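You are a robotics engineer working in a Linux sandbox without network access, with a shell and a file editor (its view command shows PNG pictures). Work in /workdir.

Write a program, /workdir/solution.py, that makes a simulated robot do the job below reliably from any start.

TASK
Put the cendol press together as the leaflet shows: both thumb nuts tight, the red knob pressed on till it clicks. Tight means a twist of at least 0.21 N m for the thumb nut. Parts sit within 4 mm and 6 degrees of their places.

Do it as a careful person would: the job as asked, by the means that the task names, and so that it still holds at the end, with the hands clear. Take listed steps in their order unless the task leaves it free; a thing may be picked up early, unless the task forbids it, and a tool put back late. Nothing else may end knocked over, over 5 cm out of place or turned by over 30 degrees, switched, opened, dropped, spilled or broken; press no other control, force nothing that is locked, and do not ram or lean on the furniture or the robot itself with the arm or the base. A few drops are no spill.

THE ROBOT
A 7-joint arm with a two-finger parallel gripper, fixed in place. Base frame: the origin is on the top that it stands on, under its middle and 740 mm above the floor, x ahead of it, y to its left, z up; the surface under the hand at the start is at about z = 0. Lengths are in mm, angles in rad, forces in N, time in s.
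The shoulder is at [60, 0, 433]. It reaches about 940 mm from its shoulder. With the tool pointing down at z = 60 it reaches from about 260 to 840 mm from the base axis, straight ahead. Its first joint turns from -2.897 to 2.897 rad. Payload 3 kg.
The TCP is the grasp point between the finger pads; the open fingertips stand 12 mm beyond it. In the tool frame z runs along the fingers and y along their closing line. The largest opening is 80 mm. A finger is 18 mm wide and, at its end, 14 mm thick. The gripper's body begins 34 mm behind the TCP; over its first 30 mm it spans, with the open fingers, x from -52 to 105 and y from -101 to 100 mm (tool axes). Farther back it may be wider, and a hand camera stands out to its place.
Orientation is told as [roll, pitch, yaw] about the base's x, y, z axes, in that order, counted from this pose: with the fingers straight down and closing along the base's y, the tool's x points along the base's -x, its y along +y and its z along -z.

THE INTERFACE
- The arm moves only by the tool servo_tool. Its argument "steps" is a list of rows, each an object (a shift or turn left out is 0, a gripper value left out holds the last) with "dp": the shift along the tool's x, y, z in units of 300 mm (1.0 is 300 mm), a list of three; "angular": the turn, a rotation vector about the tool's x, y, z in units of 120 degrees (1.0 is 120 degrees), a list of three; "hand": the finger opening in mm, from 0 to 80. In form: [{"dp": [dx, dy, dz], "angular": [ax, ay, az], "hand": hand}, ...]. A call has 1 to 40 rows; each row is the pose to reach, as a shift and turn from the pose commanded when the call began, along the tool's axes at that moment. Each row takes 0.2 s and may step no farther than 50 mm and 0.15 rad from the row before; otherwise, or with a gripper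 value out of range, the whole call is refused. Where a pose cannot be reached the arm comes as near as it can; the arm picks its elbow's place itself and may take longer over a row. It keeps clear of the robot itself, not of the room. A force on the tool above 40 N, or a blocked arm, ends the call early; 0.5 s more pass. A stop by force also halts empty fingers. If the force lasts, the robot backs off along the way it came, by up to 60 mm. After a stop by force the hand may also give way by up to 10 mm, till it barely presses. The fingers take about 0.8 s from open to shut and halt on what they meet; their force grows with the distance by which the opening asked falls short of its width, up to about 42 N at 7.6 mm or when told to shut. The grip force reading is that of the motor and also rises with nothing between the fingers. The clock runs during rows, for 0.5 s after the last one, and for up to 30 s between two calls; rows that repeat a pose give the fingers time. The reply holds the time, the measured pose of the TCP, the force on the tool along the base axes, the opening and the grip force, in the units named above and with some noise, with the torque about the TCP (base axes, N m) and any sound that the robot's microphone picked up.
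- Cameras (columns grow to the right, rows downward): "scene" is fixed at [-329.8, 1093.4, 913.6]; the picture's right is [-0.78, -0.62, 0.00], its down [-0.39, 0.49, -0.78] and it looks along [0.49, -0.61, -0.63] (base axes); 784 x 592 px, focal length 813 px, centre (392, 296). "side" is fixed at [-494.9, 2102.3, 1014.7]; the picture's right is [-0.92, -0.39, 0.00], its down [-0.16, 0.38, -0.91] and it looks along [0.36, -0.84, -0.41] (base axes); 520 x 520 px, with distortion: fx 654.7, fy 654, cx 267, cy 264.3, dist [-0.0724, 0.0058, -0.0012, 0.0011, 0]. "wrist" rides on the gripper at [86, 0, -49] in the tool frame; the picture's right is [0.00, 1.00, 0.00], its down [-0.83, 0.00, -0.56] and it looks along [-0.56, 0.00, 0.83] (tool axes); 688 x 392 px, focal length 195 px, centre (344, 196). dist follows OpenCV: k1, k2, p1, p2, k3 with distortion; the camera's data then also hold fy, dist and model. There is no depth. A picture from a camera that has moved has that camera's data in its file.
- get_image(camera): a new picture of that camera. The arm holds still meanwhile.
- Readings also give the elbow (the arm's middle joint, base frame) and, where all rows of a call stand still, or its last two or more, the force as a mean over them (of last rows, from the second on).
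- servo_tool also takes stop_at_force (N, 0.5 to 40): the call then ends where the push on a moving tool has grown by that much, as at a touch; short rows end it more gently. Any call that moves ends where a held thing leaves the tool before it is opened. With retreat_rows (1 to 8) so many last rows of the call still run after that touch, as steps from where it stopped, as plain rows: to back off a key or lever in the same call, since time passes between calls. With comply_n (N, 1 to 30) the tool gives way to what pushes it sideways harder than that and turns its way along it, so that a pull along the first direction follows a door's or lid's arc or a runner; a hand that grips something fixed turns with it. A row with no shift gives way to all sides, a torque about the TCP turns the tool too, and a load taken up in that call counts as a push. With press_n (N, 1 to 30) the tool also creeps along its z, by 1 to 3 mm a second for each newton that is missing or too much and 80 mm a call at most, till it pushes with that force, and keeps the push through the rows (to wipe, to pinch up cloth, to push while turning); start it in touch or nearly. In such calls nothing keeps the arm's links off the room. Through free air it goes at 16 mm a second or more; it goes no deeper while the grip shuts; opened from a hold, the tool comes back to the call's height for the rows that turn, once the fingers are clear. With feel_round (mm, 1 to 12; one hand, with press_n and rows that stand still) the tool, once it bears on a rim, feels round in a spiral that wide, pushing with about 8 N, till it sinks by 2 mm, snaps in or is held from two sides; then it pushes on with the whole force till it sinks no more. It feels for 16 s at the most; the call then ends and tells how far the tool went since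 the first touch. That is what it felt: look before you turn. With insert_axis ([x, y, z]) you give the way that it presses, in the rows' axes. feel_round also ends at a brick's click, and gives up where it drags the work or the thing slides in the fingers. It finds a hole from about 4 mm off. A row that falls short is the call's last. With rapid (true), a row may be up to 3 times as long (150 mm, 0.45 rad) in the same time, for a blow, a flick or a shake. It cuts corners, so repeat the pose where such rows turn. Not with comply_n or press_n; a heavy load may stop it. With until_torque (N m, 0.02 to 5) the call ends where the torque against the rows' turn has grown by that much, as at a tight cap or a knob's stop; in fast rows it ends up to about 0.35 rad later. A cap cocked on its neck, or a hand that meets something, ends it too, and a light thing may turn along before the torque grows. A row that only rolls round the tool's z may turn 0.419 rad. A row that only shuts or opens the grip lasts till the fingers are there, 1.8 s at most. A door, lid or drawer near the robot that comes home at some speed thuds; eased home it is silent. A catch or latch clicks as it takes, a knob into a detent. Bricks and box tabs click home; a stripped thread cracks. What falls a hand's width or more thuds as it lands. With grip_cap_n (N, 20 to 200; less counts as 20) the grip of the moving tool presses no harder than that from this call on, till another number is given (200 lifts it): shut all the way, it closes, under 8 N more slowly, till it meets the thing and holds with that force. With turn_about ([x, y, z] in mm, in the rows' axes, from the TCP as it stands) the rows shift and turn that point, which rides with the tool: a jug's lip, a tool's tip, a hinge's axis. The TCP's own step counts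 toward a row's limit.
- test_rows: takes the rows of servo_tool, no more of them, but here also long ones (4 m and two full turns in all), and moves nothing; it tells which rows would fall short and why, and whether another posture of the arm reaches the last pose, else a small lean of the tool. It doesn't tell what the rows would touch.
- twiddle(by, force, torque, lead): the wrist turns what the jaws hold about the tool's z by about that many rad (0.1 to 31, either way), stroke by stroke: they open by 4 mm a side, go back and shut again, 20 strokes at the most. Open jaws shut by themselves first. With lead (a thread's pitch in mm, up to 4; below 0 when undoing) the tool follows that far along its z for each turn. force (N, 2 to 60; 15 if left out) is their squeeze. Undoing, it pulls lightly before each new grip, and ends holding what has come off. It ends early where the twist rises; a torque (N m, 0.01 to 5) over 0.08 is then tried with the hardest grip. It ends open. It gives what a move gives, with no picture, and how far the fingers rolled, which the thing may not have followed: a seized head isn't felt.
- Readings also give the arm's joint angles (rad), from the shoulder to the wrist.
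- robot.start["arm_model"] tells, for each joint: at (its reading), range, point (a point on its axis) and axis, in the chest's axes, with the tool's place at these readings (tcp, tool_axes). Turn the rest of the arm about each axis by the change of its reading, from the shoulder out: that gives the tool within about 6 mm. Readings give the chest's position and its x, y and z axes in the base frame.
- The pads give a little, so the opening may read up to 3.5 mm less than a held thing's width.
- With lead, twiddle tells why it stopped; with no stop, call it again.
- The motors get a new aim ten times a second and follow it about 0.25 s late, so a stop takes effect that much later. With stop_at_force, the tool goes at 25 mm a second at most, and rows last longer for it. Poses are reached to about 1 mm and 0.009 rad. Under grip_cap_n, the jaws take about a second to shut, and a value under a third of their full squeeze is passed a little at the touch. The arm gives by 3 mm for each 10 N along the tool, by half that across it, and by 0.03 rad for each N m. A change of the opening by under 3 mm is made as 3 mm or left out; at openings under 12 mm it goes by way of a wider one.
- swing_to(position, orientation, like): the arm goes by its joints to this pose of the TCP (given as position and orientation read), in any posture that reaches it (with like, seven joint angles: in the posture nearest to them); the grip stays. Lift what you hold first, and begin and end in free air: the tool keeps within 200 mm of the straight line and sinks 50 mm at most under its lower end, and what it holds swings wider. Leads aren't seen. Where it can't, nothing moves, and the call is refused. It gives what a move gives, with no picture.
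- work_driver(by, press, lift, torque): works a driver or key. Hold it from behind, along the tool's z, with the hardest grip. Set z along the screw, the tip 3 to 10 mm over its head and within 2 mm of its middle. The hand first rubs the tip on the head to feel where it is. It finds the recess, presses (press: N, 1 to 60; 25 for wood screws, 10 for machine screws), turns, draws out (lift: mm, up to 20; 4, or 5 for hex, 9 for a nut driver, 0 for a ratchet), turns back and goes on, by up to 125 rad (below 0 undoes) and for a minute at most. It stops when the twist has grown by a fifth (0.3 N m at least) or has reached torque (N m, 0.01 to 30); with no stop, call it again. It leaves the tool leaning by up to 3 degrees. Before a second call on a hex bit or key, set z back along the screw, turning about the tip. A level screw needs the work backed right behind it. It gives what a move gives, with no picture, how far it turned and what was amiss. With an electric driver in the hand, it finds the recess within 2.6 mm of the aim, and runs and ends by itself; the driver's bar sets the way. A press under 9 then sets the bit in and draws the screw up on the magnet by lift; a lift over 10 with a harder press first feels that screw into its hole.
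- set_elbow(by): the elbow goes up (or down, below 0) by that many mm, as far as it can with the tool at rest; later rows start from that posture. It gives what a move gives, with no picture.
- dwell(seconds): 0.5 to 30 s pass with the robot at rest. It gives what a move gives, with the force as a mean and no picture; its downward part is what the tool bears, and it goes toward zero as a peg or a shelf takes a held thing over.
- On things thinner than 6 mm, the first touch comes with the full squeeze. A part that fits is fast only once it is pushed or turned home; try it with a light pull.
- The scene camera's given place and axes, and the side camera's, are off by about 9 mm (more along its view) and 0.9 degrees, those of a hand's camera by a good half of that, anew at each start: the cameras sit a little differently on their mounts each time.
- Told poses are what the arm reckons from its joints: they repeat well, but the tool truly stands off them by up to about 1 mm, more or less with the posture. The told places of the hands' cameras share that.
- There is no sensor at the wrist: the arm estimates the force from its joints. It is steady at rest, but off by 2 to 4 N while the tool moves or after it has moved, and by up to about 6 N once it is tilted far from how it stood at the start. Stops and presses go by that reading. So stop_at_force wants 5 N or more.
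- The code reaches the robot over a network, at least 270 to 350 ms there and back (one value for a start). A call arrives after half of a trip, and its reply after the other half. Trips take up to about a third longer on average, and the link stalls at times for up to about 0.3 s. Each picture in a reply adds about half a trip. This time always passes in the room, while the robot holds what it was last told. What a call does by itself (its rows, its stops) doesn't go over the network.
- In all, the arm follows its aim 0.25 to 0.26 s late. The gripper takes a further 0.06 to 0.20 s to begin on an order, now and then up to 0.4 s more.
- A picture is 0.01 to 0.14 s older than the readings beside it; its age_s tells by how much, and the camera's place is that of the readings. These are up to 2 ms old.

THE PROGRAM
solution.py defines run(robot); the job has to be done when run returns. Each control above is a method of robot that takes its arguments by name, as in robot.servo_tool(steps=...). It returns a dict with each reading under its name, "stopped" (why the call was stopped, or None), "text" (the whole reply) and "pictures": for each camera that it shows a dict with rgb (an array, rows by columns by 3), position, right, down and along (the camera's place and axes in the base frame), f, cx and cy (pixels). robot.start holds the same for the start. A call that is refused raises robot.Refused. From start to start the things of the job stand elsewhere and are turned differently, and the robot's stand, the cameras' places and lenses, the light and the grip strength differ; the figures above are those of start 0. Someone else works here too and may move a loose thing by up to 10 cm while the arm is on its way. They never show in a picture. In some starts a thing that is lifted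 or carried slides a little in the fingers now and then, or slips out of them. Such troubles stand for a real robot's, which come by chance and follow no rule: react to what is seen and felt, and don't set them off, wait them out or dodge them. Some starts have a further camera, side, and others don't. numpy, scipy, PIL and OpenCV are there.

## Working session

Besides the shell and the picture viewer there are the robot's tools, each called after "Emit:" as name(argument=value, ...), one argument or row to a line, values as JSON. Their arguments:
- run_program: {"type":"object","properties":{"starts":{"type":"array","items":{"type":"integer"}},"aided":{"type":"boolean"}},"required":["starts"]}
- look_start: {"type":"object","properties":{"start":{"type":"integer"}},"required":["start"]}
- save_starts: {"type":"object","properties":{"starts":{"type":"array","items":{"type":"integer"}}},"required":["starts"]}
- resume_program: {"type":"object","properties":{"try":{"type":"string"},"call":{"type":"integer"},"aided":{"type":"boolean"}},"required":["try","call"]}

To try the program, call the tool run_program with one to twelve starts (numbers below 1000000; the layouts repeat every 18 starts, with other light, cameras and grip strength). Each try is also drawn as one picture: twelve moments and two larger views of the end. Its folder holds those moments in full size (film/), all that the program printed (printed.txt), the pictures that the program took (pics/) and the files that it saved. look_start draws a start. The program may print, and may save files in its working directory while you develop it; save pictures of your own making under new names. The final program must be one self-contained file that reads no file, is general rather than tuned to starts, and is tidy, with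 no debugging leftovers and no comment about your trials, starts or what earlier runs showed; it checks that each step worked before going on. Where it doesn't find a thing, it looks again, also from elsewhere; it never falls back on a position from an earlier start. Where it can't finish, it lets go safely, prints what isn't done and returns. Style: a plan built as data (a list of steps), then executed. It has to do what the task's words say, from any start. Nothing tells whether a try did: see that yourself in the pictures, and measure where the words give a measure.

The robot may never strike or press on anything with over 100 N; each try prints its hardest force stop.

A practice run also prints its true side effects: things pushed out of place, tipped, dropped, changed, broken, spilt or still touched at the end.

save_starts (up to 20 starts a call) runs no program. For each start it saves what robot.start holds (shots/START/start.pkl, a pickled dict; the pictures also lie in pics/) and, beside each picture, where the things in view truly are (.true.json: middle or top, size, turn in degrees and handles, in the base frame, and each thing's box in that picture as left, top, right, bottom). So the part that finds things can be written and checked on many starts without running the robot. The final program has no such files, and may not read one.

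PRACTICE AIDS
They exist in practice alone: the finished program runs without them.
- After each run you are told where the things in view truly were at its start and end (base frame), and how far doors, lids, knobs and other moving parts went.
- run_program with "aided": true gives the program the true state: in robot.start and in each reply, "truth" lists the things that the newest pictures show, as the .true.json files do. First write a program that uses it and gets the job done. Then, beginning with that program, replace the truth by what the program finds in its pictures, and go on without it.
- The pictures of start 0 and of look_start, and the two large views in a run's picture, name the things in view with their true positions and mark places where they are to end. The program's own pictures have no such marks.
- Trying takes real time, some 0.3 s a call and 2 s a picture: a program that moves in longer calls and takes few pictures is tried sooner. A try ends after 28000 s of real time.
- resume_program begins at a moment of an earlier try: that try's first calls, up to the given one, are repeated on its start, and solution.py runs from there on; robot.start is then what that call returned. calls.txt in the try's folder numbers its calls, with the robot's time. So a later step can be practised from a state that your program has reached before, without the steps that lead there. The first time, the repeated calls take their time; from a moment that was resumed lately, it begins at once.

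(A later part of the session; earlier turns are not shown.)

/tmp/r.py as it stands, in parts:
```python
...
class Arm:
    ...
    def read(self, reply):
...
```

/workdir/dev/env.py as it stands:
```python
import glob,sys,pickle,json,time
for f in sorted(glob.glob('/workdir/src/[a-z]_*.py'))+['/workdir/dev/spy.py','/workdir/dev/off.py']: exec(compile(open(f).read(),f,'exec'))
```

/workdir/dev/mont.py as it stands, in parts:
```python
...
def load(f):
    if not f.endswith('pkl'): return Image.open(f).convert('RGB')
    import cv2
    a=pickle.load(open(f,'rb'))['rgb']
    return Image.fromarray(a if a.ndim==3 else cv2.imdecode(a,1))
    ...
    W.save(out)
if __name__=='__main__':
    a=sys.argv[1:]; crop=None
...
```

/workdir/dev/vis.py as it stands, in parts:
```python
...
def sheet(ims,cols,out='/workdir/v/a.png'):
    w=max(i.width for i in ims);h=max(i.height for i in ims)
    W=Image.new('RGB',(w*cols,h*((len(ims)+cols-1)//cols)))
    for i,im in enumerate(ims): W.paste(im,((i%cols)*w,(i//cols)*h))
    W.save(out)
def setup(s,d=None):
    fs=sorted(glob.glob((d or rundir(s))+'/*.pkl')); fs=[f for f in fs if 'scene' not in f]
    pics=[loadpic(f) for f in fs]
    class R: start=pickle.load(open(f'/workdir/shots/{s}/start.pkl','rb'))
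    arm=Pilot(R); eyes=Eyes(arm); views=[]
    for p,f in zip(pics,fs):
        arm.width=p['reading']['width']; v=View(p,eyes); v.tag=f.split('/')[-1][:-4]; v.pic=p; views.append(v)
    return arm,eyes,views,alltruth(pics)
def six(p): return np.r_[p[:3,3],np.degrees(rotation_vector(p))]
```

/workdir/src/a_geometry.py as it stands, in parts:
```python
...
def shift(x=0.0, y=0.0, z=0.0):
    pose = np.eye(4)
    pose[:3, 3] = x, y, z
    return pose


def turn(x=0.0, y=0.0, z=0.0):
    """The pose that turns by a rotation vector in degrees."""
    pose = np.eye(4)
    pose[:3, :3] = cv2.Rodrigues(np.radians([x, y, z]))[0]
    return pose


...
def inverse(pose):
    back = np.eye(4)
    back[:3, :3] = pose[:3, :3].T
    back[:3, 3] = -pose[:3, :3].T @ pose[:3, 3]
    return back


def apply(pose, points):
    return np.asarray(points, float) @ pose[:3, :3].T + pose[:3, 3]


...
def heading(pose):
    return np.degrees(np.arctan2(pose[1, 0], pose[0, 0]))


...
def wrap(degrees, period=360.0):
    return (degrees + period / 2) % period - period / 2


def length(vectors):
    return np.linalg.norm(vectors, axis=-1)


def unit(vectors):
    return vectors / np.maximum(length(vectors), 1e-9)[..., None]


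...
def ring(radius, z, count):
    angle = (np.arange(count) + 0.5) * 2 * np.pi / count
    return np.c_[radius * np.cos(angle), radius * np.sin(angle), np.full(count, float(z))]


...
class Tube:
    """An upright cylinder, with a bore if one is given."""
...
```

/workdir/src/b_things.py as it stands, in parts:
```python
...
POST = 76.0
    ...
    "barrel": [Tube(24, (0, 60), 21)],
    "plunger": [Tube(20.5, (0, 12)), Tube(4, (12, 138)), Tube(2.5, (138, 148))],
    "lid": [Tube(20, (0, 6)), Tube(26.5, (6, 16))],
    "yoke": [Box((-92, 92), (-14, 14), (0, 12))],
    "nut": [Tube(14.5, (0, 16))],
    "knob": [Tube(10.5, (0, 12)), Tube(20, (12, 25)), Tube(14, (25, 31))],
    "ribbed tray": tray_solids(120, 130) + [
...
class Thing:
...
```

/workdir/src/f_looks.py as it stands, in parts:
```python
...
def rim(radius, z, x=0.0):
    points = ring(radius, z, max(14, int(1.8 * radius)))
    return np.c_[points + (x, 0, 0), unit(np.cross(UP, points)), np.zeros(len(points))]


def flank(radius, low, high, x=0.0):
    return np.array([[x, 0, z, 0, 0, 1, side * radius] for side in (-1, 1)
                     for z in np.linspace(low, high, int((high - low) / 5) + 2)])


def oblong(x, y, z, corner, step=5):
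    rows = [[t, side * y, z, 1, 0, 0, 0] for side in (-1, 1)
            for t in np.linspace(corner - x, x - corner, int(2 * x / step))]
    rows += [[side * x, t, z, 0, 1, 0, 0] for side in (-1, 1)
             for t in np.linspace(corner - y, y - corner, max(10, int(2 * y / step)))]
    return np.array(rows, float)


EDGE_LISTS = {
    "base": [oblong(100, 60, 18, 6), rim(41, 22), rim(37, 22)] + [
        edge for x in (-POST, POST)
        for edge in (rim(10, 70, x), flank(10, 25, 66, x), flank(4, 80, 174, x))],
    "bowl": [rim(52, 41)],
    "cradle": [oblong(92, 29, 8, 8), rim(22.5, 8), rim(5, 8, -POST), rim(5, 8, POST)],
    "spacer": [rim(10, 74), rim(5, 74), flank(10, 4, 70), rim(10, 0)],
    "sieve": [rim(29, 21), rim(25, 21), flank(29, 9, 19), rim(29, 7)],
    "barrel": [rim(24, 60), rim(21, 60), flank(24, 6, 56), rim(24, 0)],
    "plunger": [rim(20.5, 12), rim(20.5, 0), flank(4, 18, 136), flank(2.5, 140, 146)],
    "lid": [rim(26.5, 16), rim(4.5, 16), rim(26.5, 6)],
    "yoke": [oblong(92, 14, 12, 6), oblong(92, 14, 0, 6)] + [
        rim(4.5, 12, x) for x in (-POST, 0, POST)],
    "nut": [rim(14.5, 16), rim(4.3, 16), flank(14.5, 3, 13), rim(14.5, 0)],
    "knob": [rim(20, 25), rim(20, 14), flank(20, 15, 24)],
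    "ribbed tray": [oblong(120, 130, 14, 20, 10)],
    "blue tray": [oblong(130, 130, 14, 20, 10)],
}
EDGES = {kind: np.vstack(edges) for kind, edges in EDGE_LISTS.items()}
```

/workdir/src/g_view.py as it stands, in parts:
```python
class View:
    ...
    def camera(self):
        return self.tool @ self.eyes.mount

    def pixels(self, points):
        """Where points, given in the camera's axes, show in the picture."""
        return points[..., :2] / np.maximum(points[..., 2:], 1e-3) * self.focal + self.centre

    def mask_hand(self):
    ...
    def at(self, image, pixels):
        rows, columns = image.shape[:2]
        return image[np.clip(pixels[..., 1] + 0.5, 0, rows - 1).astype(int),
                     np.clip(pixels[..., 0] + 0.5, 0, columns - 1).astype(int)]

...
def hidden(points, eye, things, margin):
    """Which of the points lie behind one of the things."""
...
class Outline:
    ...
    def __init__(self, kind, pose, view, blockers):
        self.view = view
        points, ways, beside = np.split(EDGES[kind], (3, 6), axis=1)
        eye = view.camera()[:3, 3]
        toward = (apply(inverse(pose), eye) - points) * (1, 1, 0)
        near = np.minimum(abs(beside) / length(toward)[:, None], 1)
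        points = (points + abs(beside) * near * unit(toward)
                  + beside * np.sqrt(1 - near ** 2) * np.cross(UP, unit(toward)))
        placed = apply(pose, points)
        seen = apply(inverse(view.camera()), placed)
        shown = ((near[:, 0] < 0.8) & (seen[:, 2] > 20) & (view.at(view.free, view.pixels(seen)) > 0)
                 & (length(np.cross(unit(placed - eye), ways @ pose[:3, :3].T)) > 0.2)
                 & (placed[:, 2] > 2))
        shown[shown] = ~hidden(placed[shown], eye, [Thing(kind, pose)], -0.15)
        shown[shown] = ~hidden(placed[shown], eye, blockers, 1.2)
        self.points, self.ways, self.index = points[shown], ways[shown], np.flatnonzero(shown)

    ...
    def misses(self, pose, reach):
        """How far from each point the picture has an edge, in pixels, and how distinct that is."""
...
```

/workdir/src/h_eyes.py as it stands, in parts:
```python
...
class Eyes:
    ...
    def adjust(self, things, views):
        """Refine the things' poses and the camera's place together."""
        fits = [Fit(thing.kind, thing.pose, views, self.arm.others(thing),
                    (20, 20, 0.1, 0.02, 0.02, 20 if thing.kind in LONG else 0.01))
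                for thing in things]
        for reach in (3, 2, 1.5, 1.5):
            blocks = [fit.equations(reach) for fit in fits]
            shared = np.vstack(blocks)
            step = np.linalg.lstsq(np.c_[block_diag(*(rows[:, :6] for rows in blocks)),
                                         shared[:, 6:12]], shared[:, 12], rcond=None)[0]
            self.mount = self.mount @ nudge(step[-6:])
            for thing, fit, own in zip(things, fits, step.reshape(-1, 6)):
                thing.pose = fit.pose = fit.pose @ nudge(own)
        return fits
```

View /workdir/v/a.png

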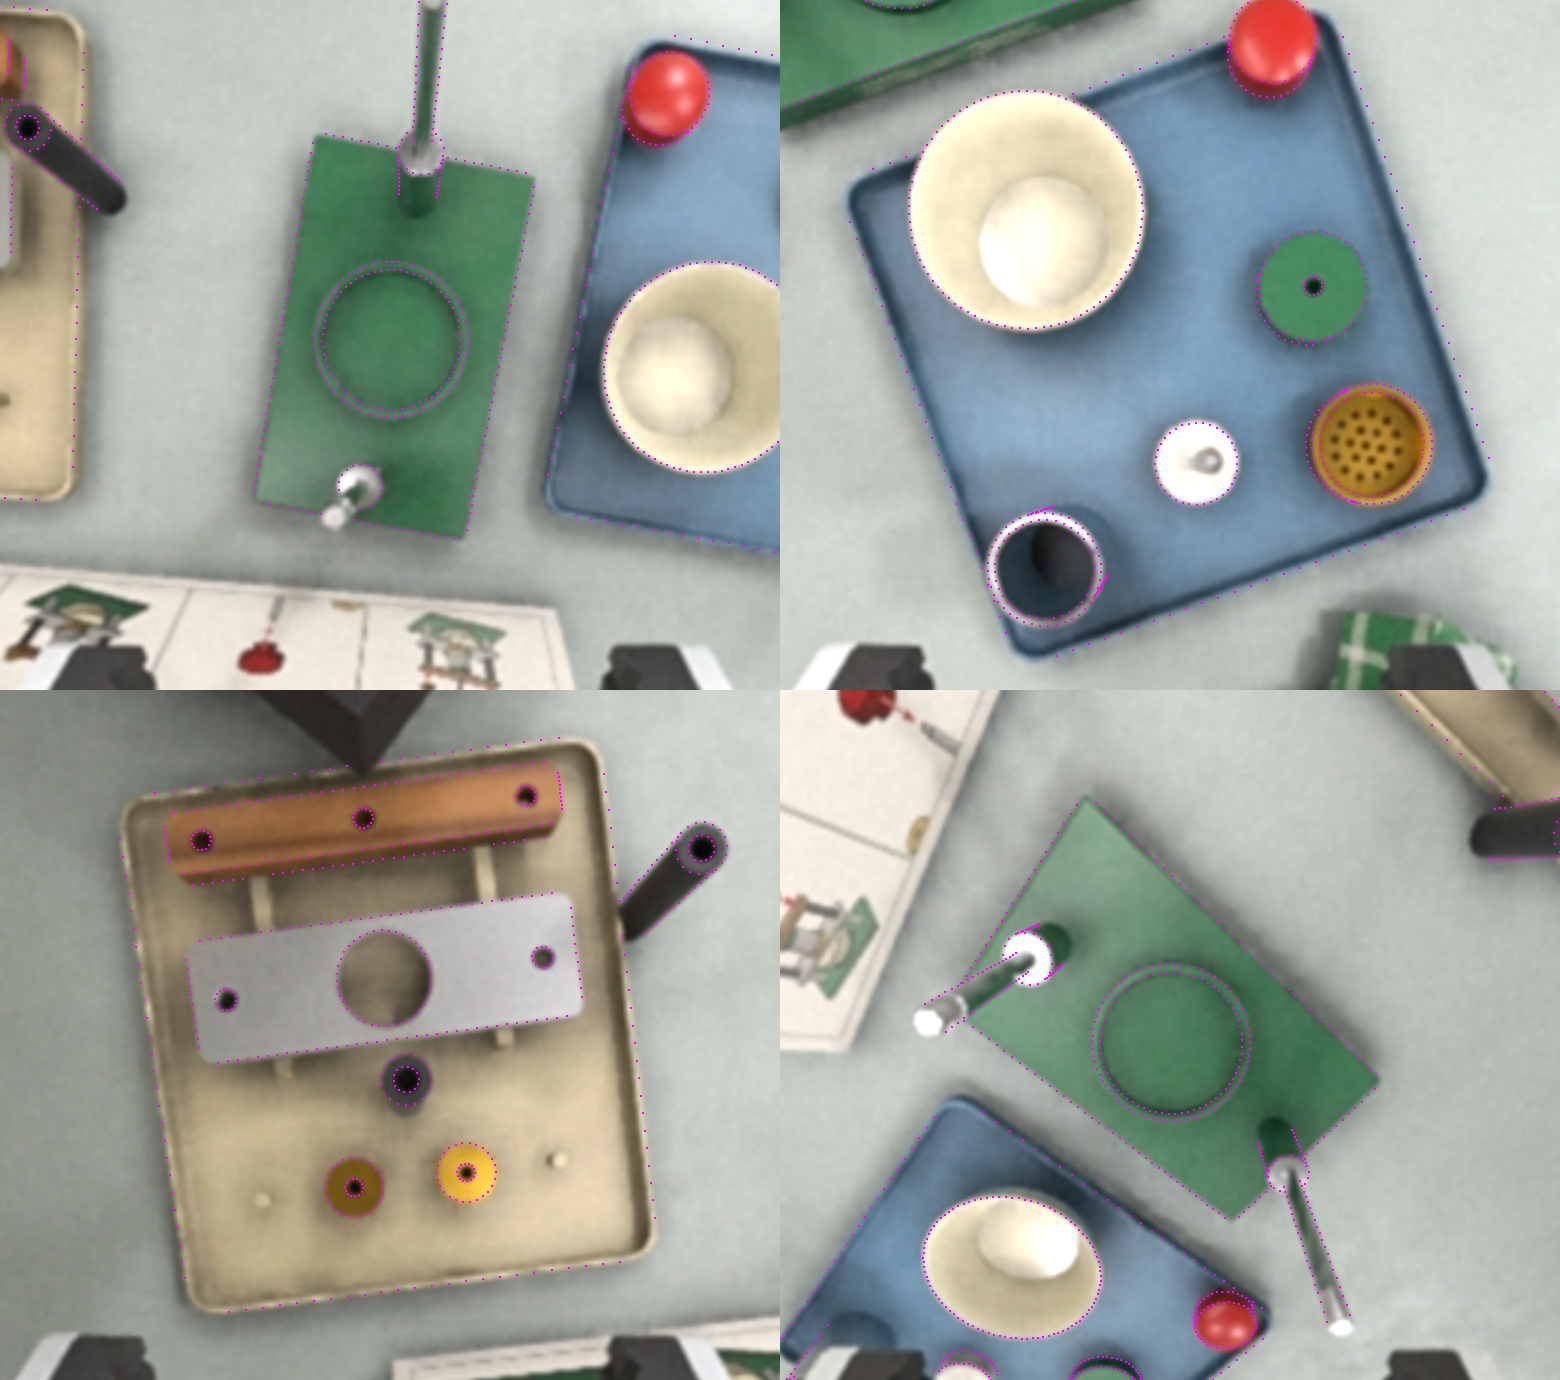

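```bash
cd /workdir && cat > dev/dims.py <<'E'
exec(open('/workdir/dev/vis.py').read())
cal=pickle.load(open('/workdir/dev/cal.pkl','rb'))
import collections
acc=collections.defaultdict(list); fitted={}
def gather(fits,reach=2):
    for f in fits:
        L=EDGE_LISTS[f.kind]; part=np.concatenate([np.full(len(e),i) for i,e in enumerate(L)]); mid=np.array([e[:,:3].mean(0) for e in L])
        for o in f.outlines:
            m,d=o.misses(f.pose,reach); k=part[o.index]
            out=(o.points-mid[k])*(1,1,0); out=unit(out-o.ways*(out*o.ways).sum(1)[:,None])
            rows=np.c_[(o.by_thing[:,:3]*out).sum(1),o.by_thing[:,2],m,d]
            for i in set(k):
                if abs(L[i][0,3])==1 and L[i][-1,4]==1:
                    for ax in (0,1): acc[f.kind,i,'yx'[ax]].append(rows[(k==i)&(o.ways[:,ax]==1)])
                else: acc[f.kind,i,'f' if L[i][0,6] else 'r'].append(rows[k==i])
def report():
  for (kind,i,t),rows in sorted(acc.items()):
    R=np.vstack(rows); x=np.zeros(2); e=EDGE_LISTS[kind][i]
    if len(R)<10: continue
    for _ in range(10):
        r=R[:,2]-R[:,:2]@x; w=np.sqrt(R[:,3])/(1+(r/0.7)**2)
        x=np.linalg.lstsq(np.vstack([R[:,:2]*w[:,None],np.eye(2)*.5]),np.r_[R[:,2]*w,0,0],rcond=None)[0]
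    size=abs(e[0,6]) if t=='f' else np.ptp(e[:,1 if t=='y' else 0])/2 if t in 'xy' else length(e[0,:2]-e[:,:2].mean(0))
    print(f"{kind:12s}{i} {t} {size:6.1f} z{e[:,2].mean():6.1f} n{len(R):6d} dr {x[0]:5.2f} dz {x[1]:5.2f} mad {np.median(abs(r)):.2f} distinct {R[:,3].mean():.2f}")
if __name__=='__main__':
  for s in range(18):
    arm,eyes,views,th=setup(s); eyes.mount=cal[s]; arm.things+=th
    for v in views: v.mask_hand()
    T=[t for t in th if t.kind in EDGES and t.kind!='leaflet']; Z=[t.pose[2,3] for t in T]
    for _ in range(2):
        for t,z in zip(T,Z): t.pose=shift(*t.pose[:2,3],z)@turn(z=heading(t.pose))
        fits=eyes.adjust(T,views)
    gather(fits); print(s,six(inverse(cal[s])@eyes.mount),min((round(f.quality,2),f.kind) for f in fits)) if len(sys.argv)>1 else None; cal[s]=eyes.mount; fitted[s]=[(t.kind,t.pose) for t in th]
  pickle.dump(cal,open('/workdir/dev/cal.pkl','wb')); pickle.dump(fitted,open('/workdir/dev/fitted.pkl','wb'))
  report()
E
sed -i 's/(20, 20, 0.1, 0.02, 0.02, 20 if/(20, 20, 0.01, 0.005, 0.005, 20 if/' src/h_eyes.py; time python3 dev/dims.py
```

```text
barrel      0 r   24.0 z  60.0 n  6517 dr  0.20 dz -0.08 mad 0.81 distinct 0.95
barrel      1 r   21.0 z  60.0 n  5606 dr -0.34 dz  0.11 mad 0.27 distinct 1.00
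barrel      2 f   24.0 z  31.0 n  3769 dr  0.17 dz  0.00 mad 0.34 distinct 0.72
base        0 x  100.0 z  18.0 n  8724 dr -0.26 dz -0.27 mad 0.26 distinct 0.98
base        0 y   60.0 z  18.0 n 16176 dr -0.17 dz -0.33 mad 0.26 distinct 0.98
base        1 r   41.0 z  22.0 n 14451 dr  0.29 dz  1.41 mad 0.31 distinct 0.91
base        2 r   37.0 z  22.0 n 13095 dr  0.84 dz  1.03 mad 0.19 distinct 0.96
base        3 r   10.0 z  70.0 n  2974 dr -0.13 dz  0.21 mad 0.21 distinct 0.96
base        4 f   10.0 z  45.5 n  3496 dr -0.30 dz  0.00 mad 0.25 distinct 0.95
base        5 f    4.0 z 127.0 n  6477 dr -0.27 dz -0.00 mad 0.33 distinct 0.96
base        6 r   10.0 z  70.0 n  3044 dr -0.13 dz  0.21 mad 0.20 distinct 0.95
base        7 f   10.0 z  45.5 n  3571 dr -0.29 dz -0.00 mad 0.27 distinct 0.94
base        8 f    4.0 z 127.0 n  6487 dr -0.29 dz  0.00 mad 0.34 distinct 0.95
blue tray   0 x  130.0 z  14.0 n  8500 dr -0.77 dz -0.96 mad 0.33 distinct 0.97
blue tray   0 y  130.0 z  14.0 n  9108 dr -0.33 dz  0.04 mad 0.65 distinct 0.82
bowl        0 r   52.0 z  41.0 n 18550 dr  0.27 dz -0.32 mad 0.17 distinct 1.00
cradle      0 x   92.0 z   8.0 n  3238 dr  0.14 dz  0.52 mad 0.13 distinct 0.98
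cradle      0 y   29.0 z   8.0 n 10762 dr  0.24 dz -0.08 mad 0.12 distinct 0.93
cradle      1 r   22.5 z   8.0 n  6013 dr  0.17 dz -0.65 mad 0.24 distinct 1.00
cradle      2 r    5.0 z   8.0 n  2629 dr -0.33 dz -0.43 mad 0.25 distinct 1.00
cradle      3 r    5.0 z   8.0 n  1568 dr -0.62 dz -0.52 mad 0.23 distinct 1.00
knob        0 r   20.0 z  25.0 n  7218 dr -0.12 dz  0.65 mad 0.22 distinct 1.00
knob        1 r   20.0 z  14.0 n  3728 dr -0.62 dz -0.32 mad 0.25 distinct 0.99
knob        2 f   20.0 z  19.5 n  1234 dr -0.27 dz  0.00 mad 0.19 distinct 1.00
lid         0 r   26.5 z  16.0 n  8728 dr  0.14 dz  0.00 mad 0.30 distinct 0.88
lid         1 r    4.5 z  16.0 n  2615 dr -0.87 dz  0.34 mad 0.16 distinct 1.00
lid         2 r   26.5 z   6.0 n  4213 dr  0.53 dz  0.51 mad 0.20 distinct 0.98
nut         0 r   14.5 z  16.0 n  8091 dr  0.02 dz -0.23 mad 0.19 distinct 0.99
nut         1 r    4.3 z  16.0 n  4375 dr -0.87 dz  0.50 mad 0.15 distinct 1.00
nut         2 f   14.5 z   8.0 n  2174 dr -0.14 dz  0.00 mad 0.23 distinct 1.00
plunger     0 r   20.5 z  12.0 n  5350 dr -0.00 dz  1.98 mad 0.25 distinct 0.99
plunger     2 f    4.0 z  77.0 n  6457 dr -0.17 dz -0.00 mad 0.30 distinct 0.95
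plunger     3 f    2.5 z 143.0 n   617 dr -0.14 dz  0.00 mad 0.52 distinct 0.92
ribbed tray 0 x  120.0 z  14.0 n  7680 dr -0.01 dz -0.01 mad 0.33 distinct 0.96
ribbed tray 0 y  130.0 z  14.0 n  6839 dr  0.18 dz -0.67 mad 0.37 distinct 0.92
sieve       0 r   29.0 z  21.0 n  8252 dr  0.41 dz -0.01 mad 0.19 distinct 1.00
sieve       1 r   25.0 z  21.0 n  7128 dr  0.51 dz -1.19 mad 0.47 distinct 0.96
sieve       2 f   29.0 z  14.0 n  1292 dr  0.04 dz  0.00 mad 0.23 distinct 1.00
sieve       3 r   29.0 z   7.0 n  4325 dr -0.41 dz -0.04 mad 0.25 distinct 0.99
spacer      0 r   10.0 z  74.0 n  5533 dr -0.18 dz -0.08 mad 0.21 distinct 0.96
spacer      1 r    5.0 z  74.0 n  4324 dr -0.70 dz -0.27 mad 0.24 distinct 1.00
spacer      2 f   10.0 z  37.0 n  9011 dr -0.44 dz -0.00 mad 0.14 distinct 1.00
yoke        0 x   92.0 z  12.0 n  2614 dr  0.03 dz  0.17 mad 0.16 distinct 0.84
yoke        0 y   14.0 z  12.0 n  9175 dr  0.23 dz  0.23 mad 0.17 distinct 0.93
yoke        1 x   92.0 z   0.0 n  1133 dr -0.22 dz -0.08 mad 0.21 distinct 0.92
yoke        1 y   14.0 z   0.0 n  4099 dr -0.36 dz -0.96 mad 0.26 distinct 0.83
yoke        2 r    4.5 z  12.0 n  2389 dr  0.02 dz -0.45 mad 0.23 distinct 1.00
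yoke        3 r    4.5 z  12.0 n  1657 dr -0.07 dz -0.45 mad 0.20 distinct 1.00
yoke        4 r    4.5 z  12.0 n  1263 dr  0.11 dz -0.46 mad 0.24 distinct 1.00
real	0m39.656s
user	0m51.716s
sys	0m0.412s
```

```bash
cd /workdir && python3 - <<'E'
p='/workdir/src/f_looks.py'
s=open(p).read()
i=s.index('EDGE_LISTS = {'); j=s.index('EDGES = ')
s=s[:i]+'''EDGE_LISTS = {
    "base": [oblong(99.8, 59.8, 17.7, 6), rim(37.9, 23)] + [
        edge for x in (-POST, POST)
        for edge in (rim(9.9, 70, x), flank(9.8, 25, 66, x), flank(3.8, 80, 174, x))],
    "bowl": [rim(52.2, 40.7)],
    "cradle": [oblong(92, 29.1, 8, 8), rim(22.6, 7.5), rim(4.5, 7.6, -POST), rim(4.5, 7.6, POST)],
    "spacer": [rim(9.9, 74), rim(4.3, 74), flank(9.8, 4, 70), rim(9.9, 0)],
    "sieve": [rim(29.2, 21), rim(25.5, 20), flank(29, 9, 19), rim(28.8, 7)],
    "barrel": [rim(21, 60), flank(24, 6, 56), rim(24, 0)],
    "plunger": [rim(20.5, 14), rim(20.5, 0), flank(3.9, 18, 136), flank(2.5, 140, 146)],
    "lid": [rim(26.8, 16), rim(4, 16), rim(26.9, 6.3)],
    "yoke": [oblong(92, 14.1, 12, 6), oblong(92, 13.9, 0, 6)] + [
        rim(4.5, 11.6, x) for x in (-POST, 0, POST)],
    "nut": [rim(14.5, 16), rim(3.6, 16), flank(14.4, 3, 13), rim(14.5, 0)],
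    "knob": [rim(19.9, 25.6), rim(19.6, 13.7), flank(19.8, 15, 24)],
    "ribbed tray": [oblong(120, 130, 14, 20, 10)],
    "blue tray": [oblong(128, 128, 14, 20, 10)],
}
'''+s[j:]
open(p,'w').write(s)
p='/workdir/src/b_things.py'
s=open(p).read()
s=s.replace('Tube(20.5, (0, 12)), Tube(4, (12, 138))','Tube(20.5, (0, 14)), Tube(4, (14, 138))').replace('Tube(26.5, (6, 16))','Tube(26.8, (6, 16))').replace('[Tube(10.5, (0, 12)), Tube(20, (12, 25)), Tube(14, (25, 31))]','[Tube(10.5, (0, 13)), Tube(19.8, (13.5, 25.5)), Tube(14, (25, 31))]')
open(p,'w').write(s)
p='/workdir/src/g_view.py'
s=open(p).read()
s=s.replace("[Thing(kind, pose)], -0.15)","[Thing(kind, pose)], -0.3)")
open(p,'w').write(s)
E
python3 dev/dims.py v | grep -E "^[0-9]|base|tray|barrel|plunger"
cat > /tmp/o.py <<'E'
exec(open('/workdir/dev/vis.py').read())
cal=pickle.load(open('/workdir/dev/cal.pkl','rb'))
ims=[]
def rect(v,pose,xs,ys):
    X,Y=np.meshgrid(xs,ys); P=apply(inverse(v.camera())@pose,np.stack([X,Y,0*X],-1)); uv=v.pixels(P).astype('f4')
    return cv2.remap(v.rgb,uv,None,cv2.INTER_LINEAR),v.at(v.free,uv)*(P[...,2]>0)
for s in (2,7,12):
    arm,eyes,views,th=setup(s); eyes.mount=cal[s]
    for v in views: v.mask_hand()
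    for pose,xs,ys in ((one(th,'leaflet').pose@shift(y=-97)@turn(x=63),np.arange(-250,250),np.arange(340,-40,-1)),(one(th,'blue tray').pose@shift(z=14),np.arange(-152,152,.8),np.arange(152,-152,-.8))):
        R=[rect(v,pose,xs,ys) for v in views]
        im=np.nanmedian([np.where(m[...,None]>0,a,np.nan) for a,m in R],0)
        ims.append(Image.fromarray(np.nan_to_num(im).astype('u1')))
sheet(ims[::2]+ims[1::2],3)
E
python3 /tmp/o.py 2>/dev/null
```

```text
0 [ 0.06  0.09  0.14  0.02 -0.01 -0.  ] (np.float64(0.81), 'barrel')
1 [ 0.1   0.01  0.16  0.01 -0.01  0.  ] (np.float64(0.77), 'barrel')
2 [ 0.13  0.03  0.24  0.02 -0.02 -0.01] (np.float64(0.76), 'ribbed tray')
3 [ 0.03  0.06  0.15  0.02 -0.    0.  ] (np.float64(0.74), 'barrel')
4 [-0.03  0.15  0.12  0.04  0.01  0.01] (np.float64(0.59), 'barrel')
5 [ 0.13  0.05  0.15  0.02 -0.02  0.01] (np.float64(0.74), 'barrel')
6 [ 0.13  0.11  0.18  0.03 -0.01 -0.01] (np.float64(0.58), 'barrel')
7 [-0.04  0.    0.06  0.01  0.01  0.  ] (np.float64(0.68), 'barrel')
8 [ 0.06  0.08  0.11  0.02 -0.01  0.  ] (np.float64(0.74), 'barrel')
9 [ 0.06 -0.01  0.26  0.02 -0.01 -0.  ] (np.float64(0.76), 'ribbed tray')
10 [ 0.04  0.03  0.1   0.01 -0.01  0.01] (np.float64(0.75), 'ribbed tray')
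11 [ 0.03  0.16  0.05  0.02 -0.    0.01] (np.float64(0.51), 'ribbed tray')
12 [ 0.04  0.04  0.27  0.03 -0.01  0.01] (np.float64(0.67), 'ribbed tray')
13 [ 0.05 -0.    0.06  0.   -0.    0.  ] (np.float64(0.63), 'barrel')
14 [ 0.01  0.13  0.23  0.03  0.   -0.  ] (np.float64(0.75), 'barrel')
15 [ 0.07  0.05  0.18  0.02 -0.01 -0.  ] (np.float64(0.65), 'ribbed tray')
16 [ 0.11 -0.07  0.26  0.01 -0.02  0.01] (np.float64(0.56), 'ribbed tray')
17 [ 0.22 -0.03  0.19  0.01 -0.03 -0.01] (np.float64(0.75), 'barrel')
barrel      0 r   21.0 z  60.0 n  5594 dr -0.34 dz -0.12 mad 0.26 distinct 1.00
barrel      1 f   24.0 z  31.0 n  3765 dr  0.19 dz  0.00 mad 0.34 distinct 0.72
base        0 x   99.8 z  17.7 n  8382 dr -0.09 dz -0.10 mad 0.25 distinct 0.98
base        0 y   59.8 z  17.7 n 15777 dr -0.01 dz -0.10 mad 0.26 distinct 0.98
base        1 r   37.9 z  23.0 n 13481 dr -0.04 dz  0.45 mad 0.16 distinct 0.96
base        2 r    9.9 z  70.0 n  2828 dr -0.02 dz  0.08 mad 0.19 distinct 0.96
base        3 f    9.8 z  45.5 n  3502 dr -0.11 dz -0.00 mad 0.25 distinct 0.95
base        4 f    3.8 z 127.0 n  6473 dr -0.08 dz -0.00 mad 0.33 distinct 0.96
base        5 r    9.9 z  70.0 n  2892 dr -0.03 dz  0.05 mad 0.19 distinct 0.95
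base        6 f    9.8 z  45.5 n  3569 dr -0.10 dz  0.00 mad 0.26 distinct 0.95
base        7 f    3.8 z 127.0 n  6481 dr -0.10 dz -0.00 mad 0.34 distinct 0.95
blue tray   0 x  128.0 z  14.0 n  8075 dr  0.56 dz -0.39 mad 0.32 distinct 0.99
blue tray   0 y  128.0 z  14.0 n  8635 dr -0.12 dz  0.23 mad 0.15 distinct 1.00
plunger     0 r   20.5 z  14.0 n  5335 dr -0.00 dz  0.48 mad 0.18 distinct 1.00
plunger     2 f    3.9 z  77.0 n  6446 dr -0.10 dz  0.00 mad 0.25 distinct 0.96
plunger     3 f    2.5 z 143.0 n   614 dr -0.08 dz  0.00 mad 0.52 distinct 0.93
ribbed tray 0 x  120.0 z  14.0 n  7683 dr  0.00 dz -0.02 mad 0.31 distinct 0.97
ribbed tray 0 y  130.0 z  14.0 n  6835 dr  0.13 dz -0.59 mad 0.34 distinct 0.92
```

View /workdir/v/a.png

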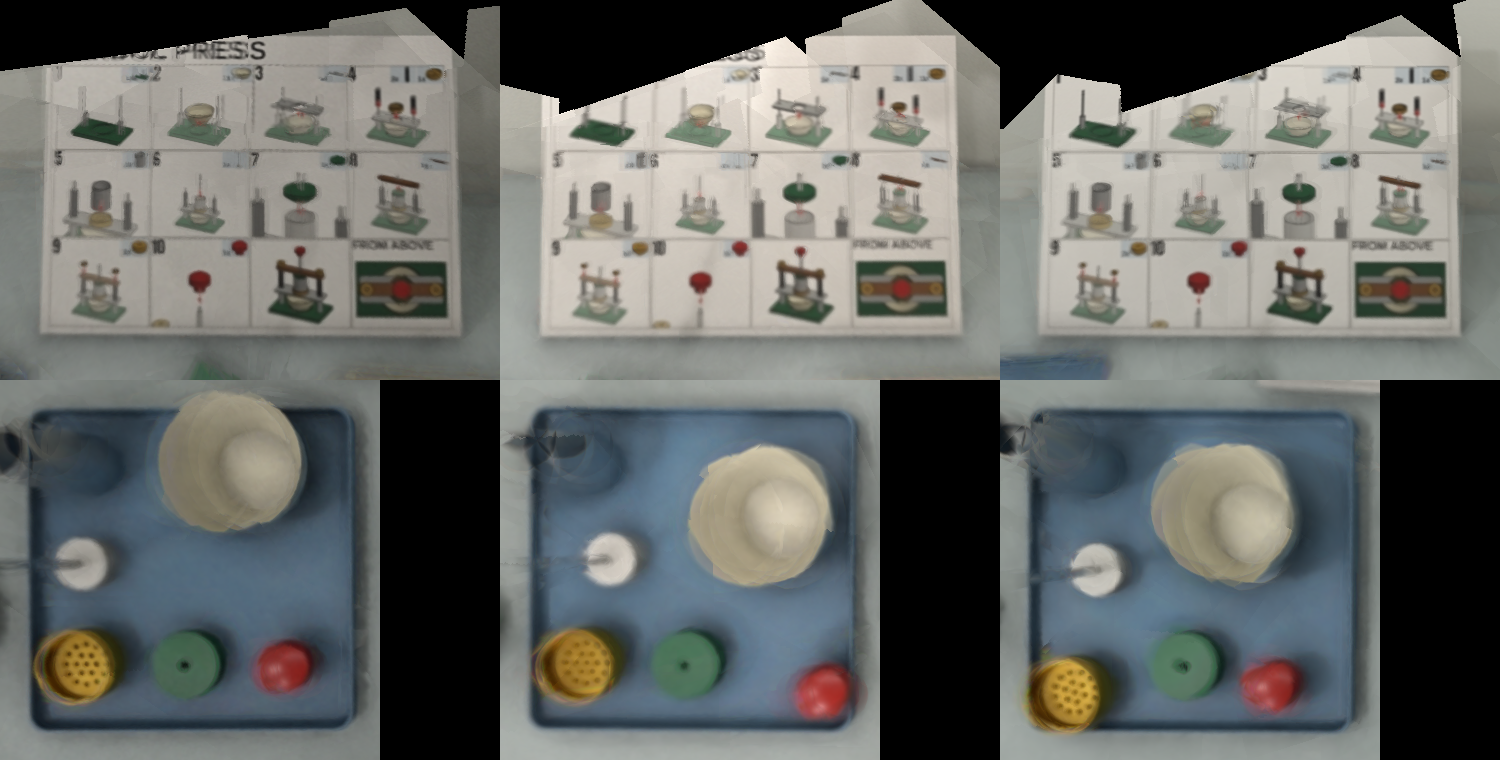

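```bash
cd /workdir && cat > /tmp/c.py <<'E'
exec(open('/workdir/dev/vis.py').read())
import collections
cal=pickle.load(open('/workdir/dev/cal.pkl','rb')); F=pickle.load(open('/workdir/dev/fitted.pkl','rb'))
def grid(x,y,z,n=6): return np.array([(a,b,z) for a in np.linspace(-x,x,n) for b in np.linspace(-y,y,n)])
S=shift(y=-97)@turn(x=63)
P={'base':grid(92,52,19),'bowl':np.vstack([ring(44,41,12),ring(20,30,6)]),'cradle':np.array([(a,b,9) for a in(-85,-60,-35,35,60,85) for b in(-20,20)]),'spacer':ring(6,75,8),'sieve':np.vstack([ring(23,22,12),ring(10,22,4)]),'barrel':ring(13,60,8),'plunger':ring(14,15,8),'lid':ring(18,17,8),'yoke':grid(85,8,13),'nut':ring(9,17,8),'knob':ring(12,32,8),'ribbed tray':grid(105,115,5),'blue tray':grid(115,115,5),'leaflet':apply(S@shift(0,150,1),grid(190,130,0,9))}
acc=collections.defaultdict(list)
for s in range(18):
    arm,eyes,views,th=setup(s); eyes.mount=cal[s]; th=[Thing(*a) for a in F[s]]+arm.things
    c=views[0].rgb[:230].reshape(-1,3); 
    v=views[0]; g=one(th,'base').pose[:3,3]+grid(250,250,0,30); 
    c=c[(np.ptp(c,axis=1)<0.2*c.max(1))&(c.min(1)>50)]; grey=np.median(c,0)
    T=[]
    for v in views:
        v.mask_hand(); uv=v.pixels(apply(inverse(v.camera()),g)); ok=v.at(v.free,uv)>0; ok[ok]=~hidden(g[ok],v.camera()[:3,3],th,1.9); T.append(v.at(v.rgb,uv)[ok])
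    T=np.vstack(T); tab=np.median(T,0); acc['table'].append(T/tab); print(s,tab,grey/tab, np.median(views[0].rgb[375:385,250:450].reshape(-1,3),0)/tab)
    for t in th:
        if t.kind not in P: continue
        g=apply(t.pose,P[t.kind])
        for v in views:
            uv=v.pixels(apply(inverse(v.camera()),g)); ok=v.at(v.free,uv)>0; ok[ok]=~hidden(g[ok],v.camera()[:3,3],[o for o in th if o is not t],1); acc[t.kind].append(v.at(v.rgb,uv)[ok]/tab)
for k,c in acc.items():
    h=cv2.cvtColor(np.vstack(c)[None].astype('f4'),cv2.COLOR_RGB2HSV)[0]; h[:,0]=wrap(h[:,0]-120)+120
    q=np.percentile(h,[3,15,50,85,97],axis=0); print(f'{k:12s}',q[:,0].round(),q[:,1],q[:,2])
E
python3 /tmp/c.py
```

```text
0 [167.42 170.   155.33] [0.98 0.97 0.96] [0.94 0.89 0.89]
1 [152.25 153.13 144.41] [0.97 0.95 0.95] [1.37 1.29 1.3 ]
2 [117.75 122.68 119.27] [1.1  1.08 1.07] [1.13 1.09 1.07]
3 [161.44 167.2  165.55] [1.07 1.03 1.01] [0.91 0.87 0.87]
4 [138.57 144.16 143.7 ] [1.05 1.04 1.04] [1.22 1.17 1.14]
5 [177.67 173.86 166.76] [1.01 1.   0.99] [1.43 1.46 1.53]
6 [130.31 132.72 124.81] [1.11 1.09 1.1 ] [0.97 0.92 0.9 ]
7 [155.88 160.51 155.3 ] [1.01 1.01 1.  ] [1.01 0.97 0.98]
8 [141.41 144.65 145.03] [1.03 1.02 1.02] [1.15 1.11 1.08]
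9 [139.16 142.76 134.48] [1.11 1.09 1.1 ] [1.26 1.21 1.18]
10 [137.18 138.99 135.68] [0.92 0.9  0.88] [0.85 0.78 0.7 ]
11 [148.85 145.19 133.88] [0.98 0.97 0.96] [1.05 1.   1.01]
12 [140.62 147.67 143.11] [0.97 0.96 0.95] [1.04 0.96 0.9 ]
13 [157.92 165.89 167.69] [0.9  0.89 0.86] [1.08 1.03 1.01]
14 [148.33 154.43 154.01] [1.05 1.04 1.03] [0.83 0.8  0.79]
15 [163.24 169.76 163.91] [1.1 1.1 1.1] [1.38 1.33 1.36]
16 [151.25 148.16 138.63] [0.96 0.95 0.94] [0.91 0.86 0.8 ]
17 [169.24 170.48 162.31] [0.94 0.93 0.92] [0.95 0.91 0.91]
table        [-44.  13. 113. 248. 286.] [0.   0.   0.01 0.02 0.03] [0.65 0.85 1.   1.09 1.17]
base         [123. 136. 140. 142. 147.] [0.05 0.18 0.29 0.39 0.44] [0.44 0.57 0.68 0.81 0.98]
bowl         [25. 31. 34. 36. 38.] [0.12 0.16 0.19 0.22 0.24] [0.96 1.08 1.23 1.37 1.51]
spacer       [-56. -43.  -9. 268. 296.] [0.02 0.03 0.05 0.07 0.13] [0.22 0.28 0.34 0.43 0.51]
cradle       [-55. -40.  -0.  20. 294.] [0.03 0.04 0.05 0.06 0.07] [0.76 0.84 0.93 1.12 1.35]
yoke         [22. 23. 24. 25. 26.] [0.5  0.53 0.56 0.58 0.6 ] [0.63 0.71 0.85 0.94 1.01]
sieve        [32. 35. 38. 40. 50.] [0.31 0.63 0.73 0.87 0.96] [0.49 0.68 0.99 1.42 1.67]
barrel       [203. 207. 210. 215. 227.] [0.12 0.28 0.39 0.45 0.49] [0.14 0.17 0.24 0.32 0.36]
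plunger      [-19.   3.  11.  16.  48.] [0.03 0.05 0.07 0.08 0.08] [0.82 1.24 1.37 1.48 1.57]
lid          [135. 139. 142. 144. 148.] [0.15 0.2  0.3  0.42 0.46] [0.62 0.67 0.77 0.89 0.97]
nut          [37. 38. 39. 40. 52.] [0.48 0.72 0.76 0.79 0.81] [0.62 0.8  0.95 1.44 1.71]
knob         [-4. -1.  1.  2.  3.] [0.45 0.56 0.67 0.75 0.79] [0.96 1.05 1.15 1.25 1.35]
leaflet      [  0.   6.  12.  29. 122.] [0.05 0.07 0.08 0.13 0.59] [0.54 0.74 1.22 1.39 1.5 ]
ribbed tray  [30. 31. 33. 35. 36.] [0.21 0.23 0.26 0.28 0.3 ] [0.51 0.69 0.95 1.11 1.2 ]
blue tray    [208. 211. 214. 217. 221.] [0.16 0.23 0.29 0.33 0.35] [0.48 0.63 0.85 0.98 1.07]
```

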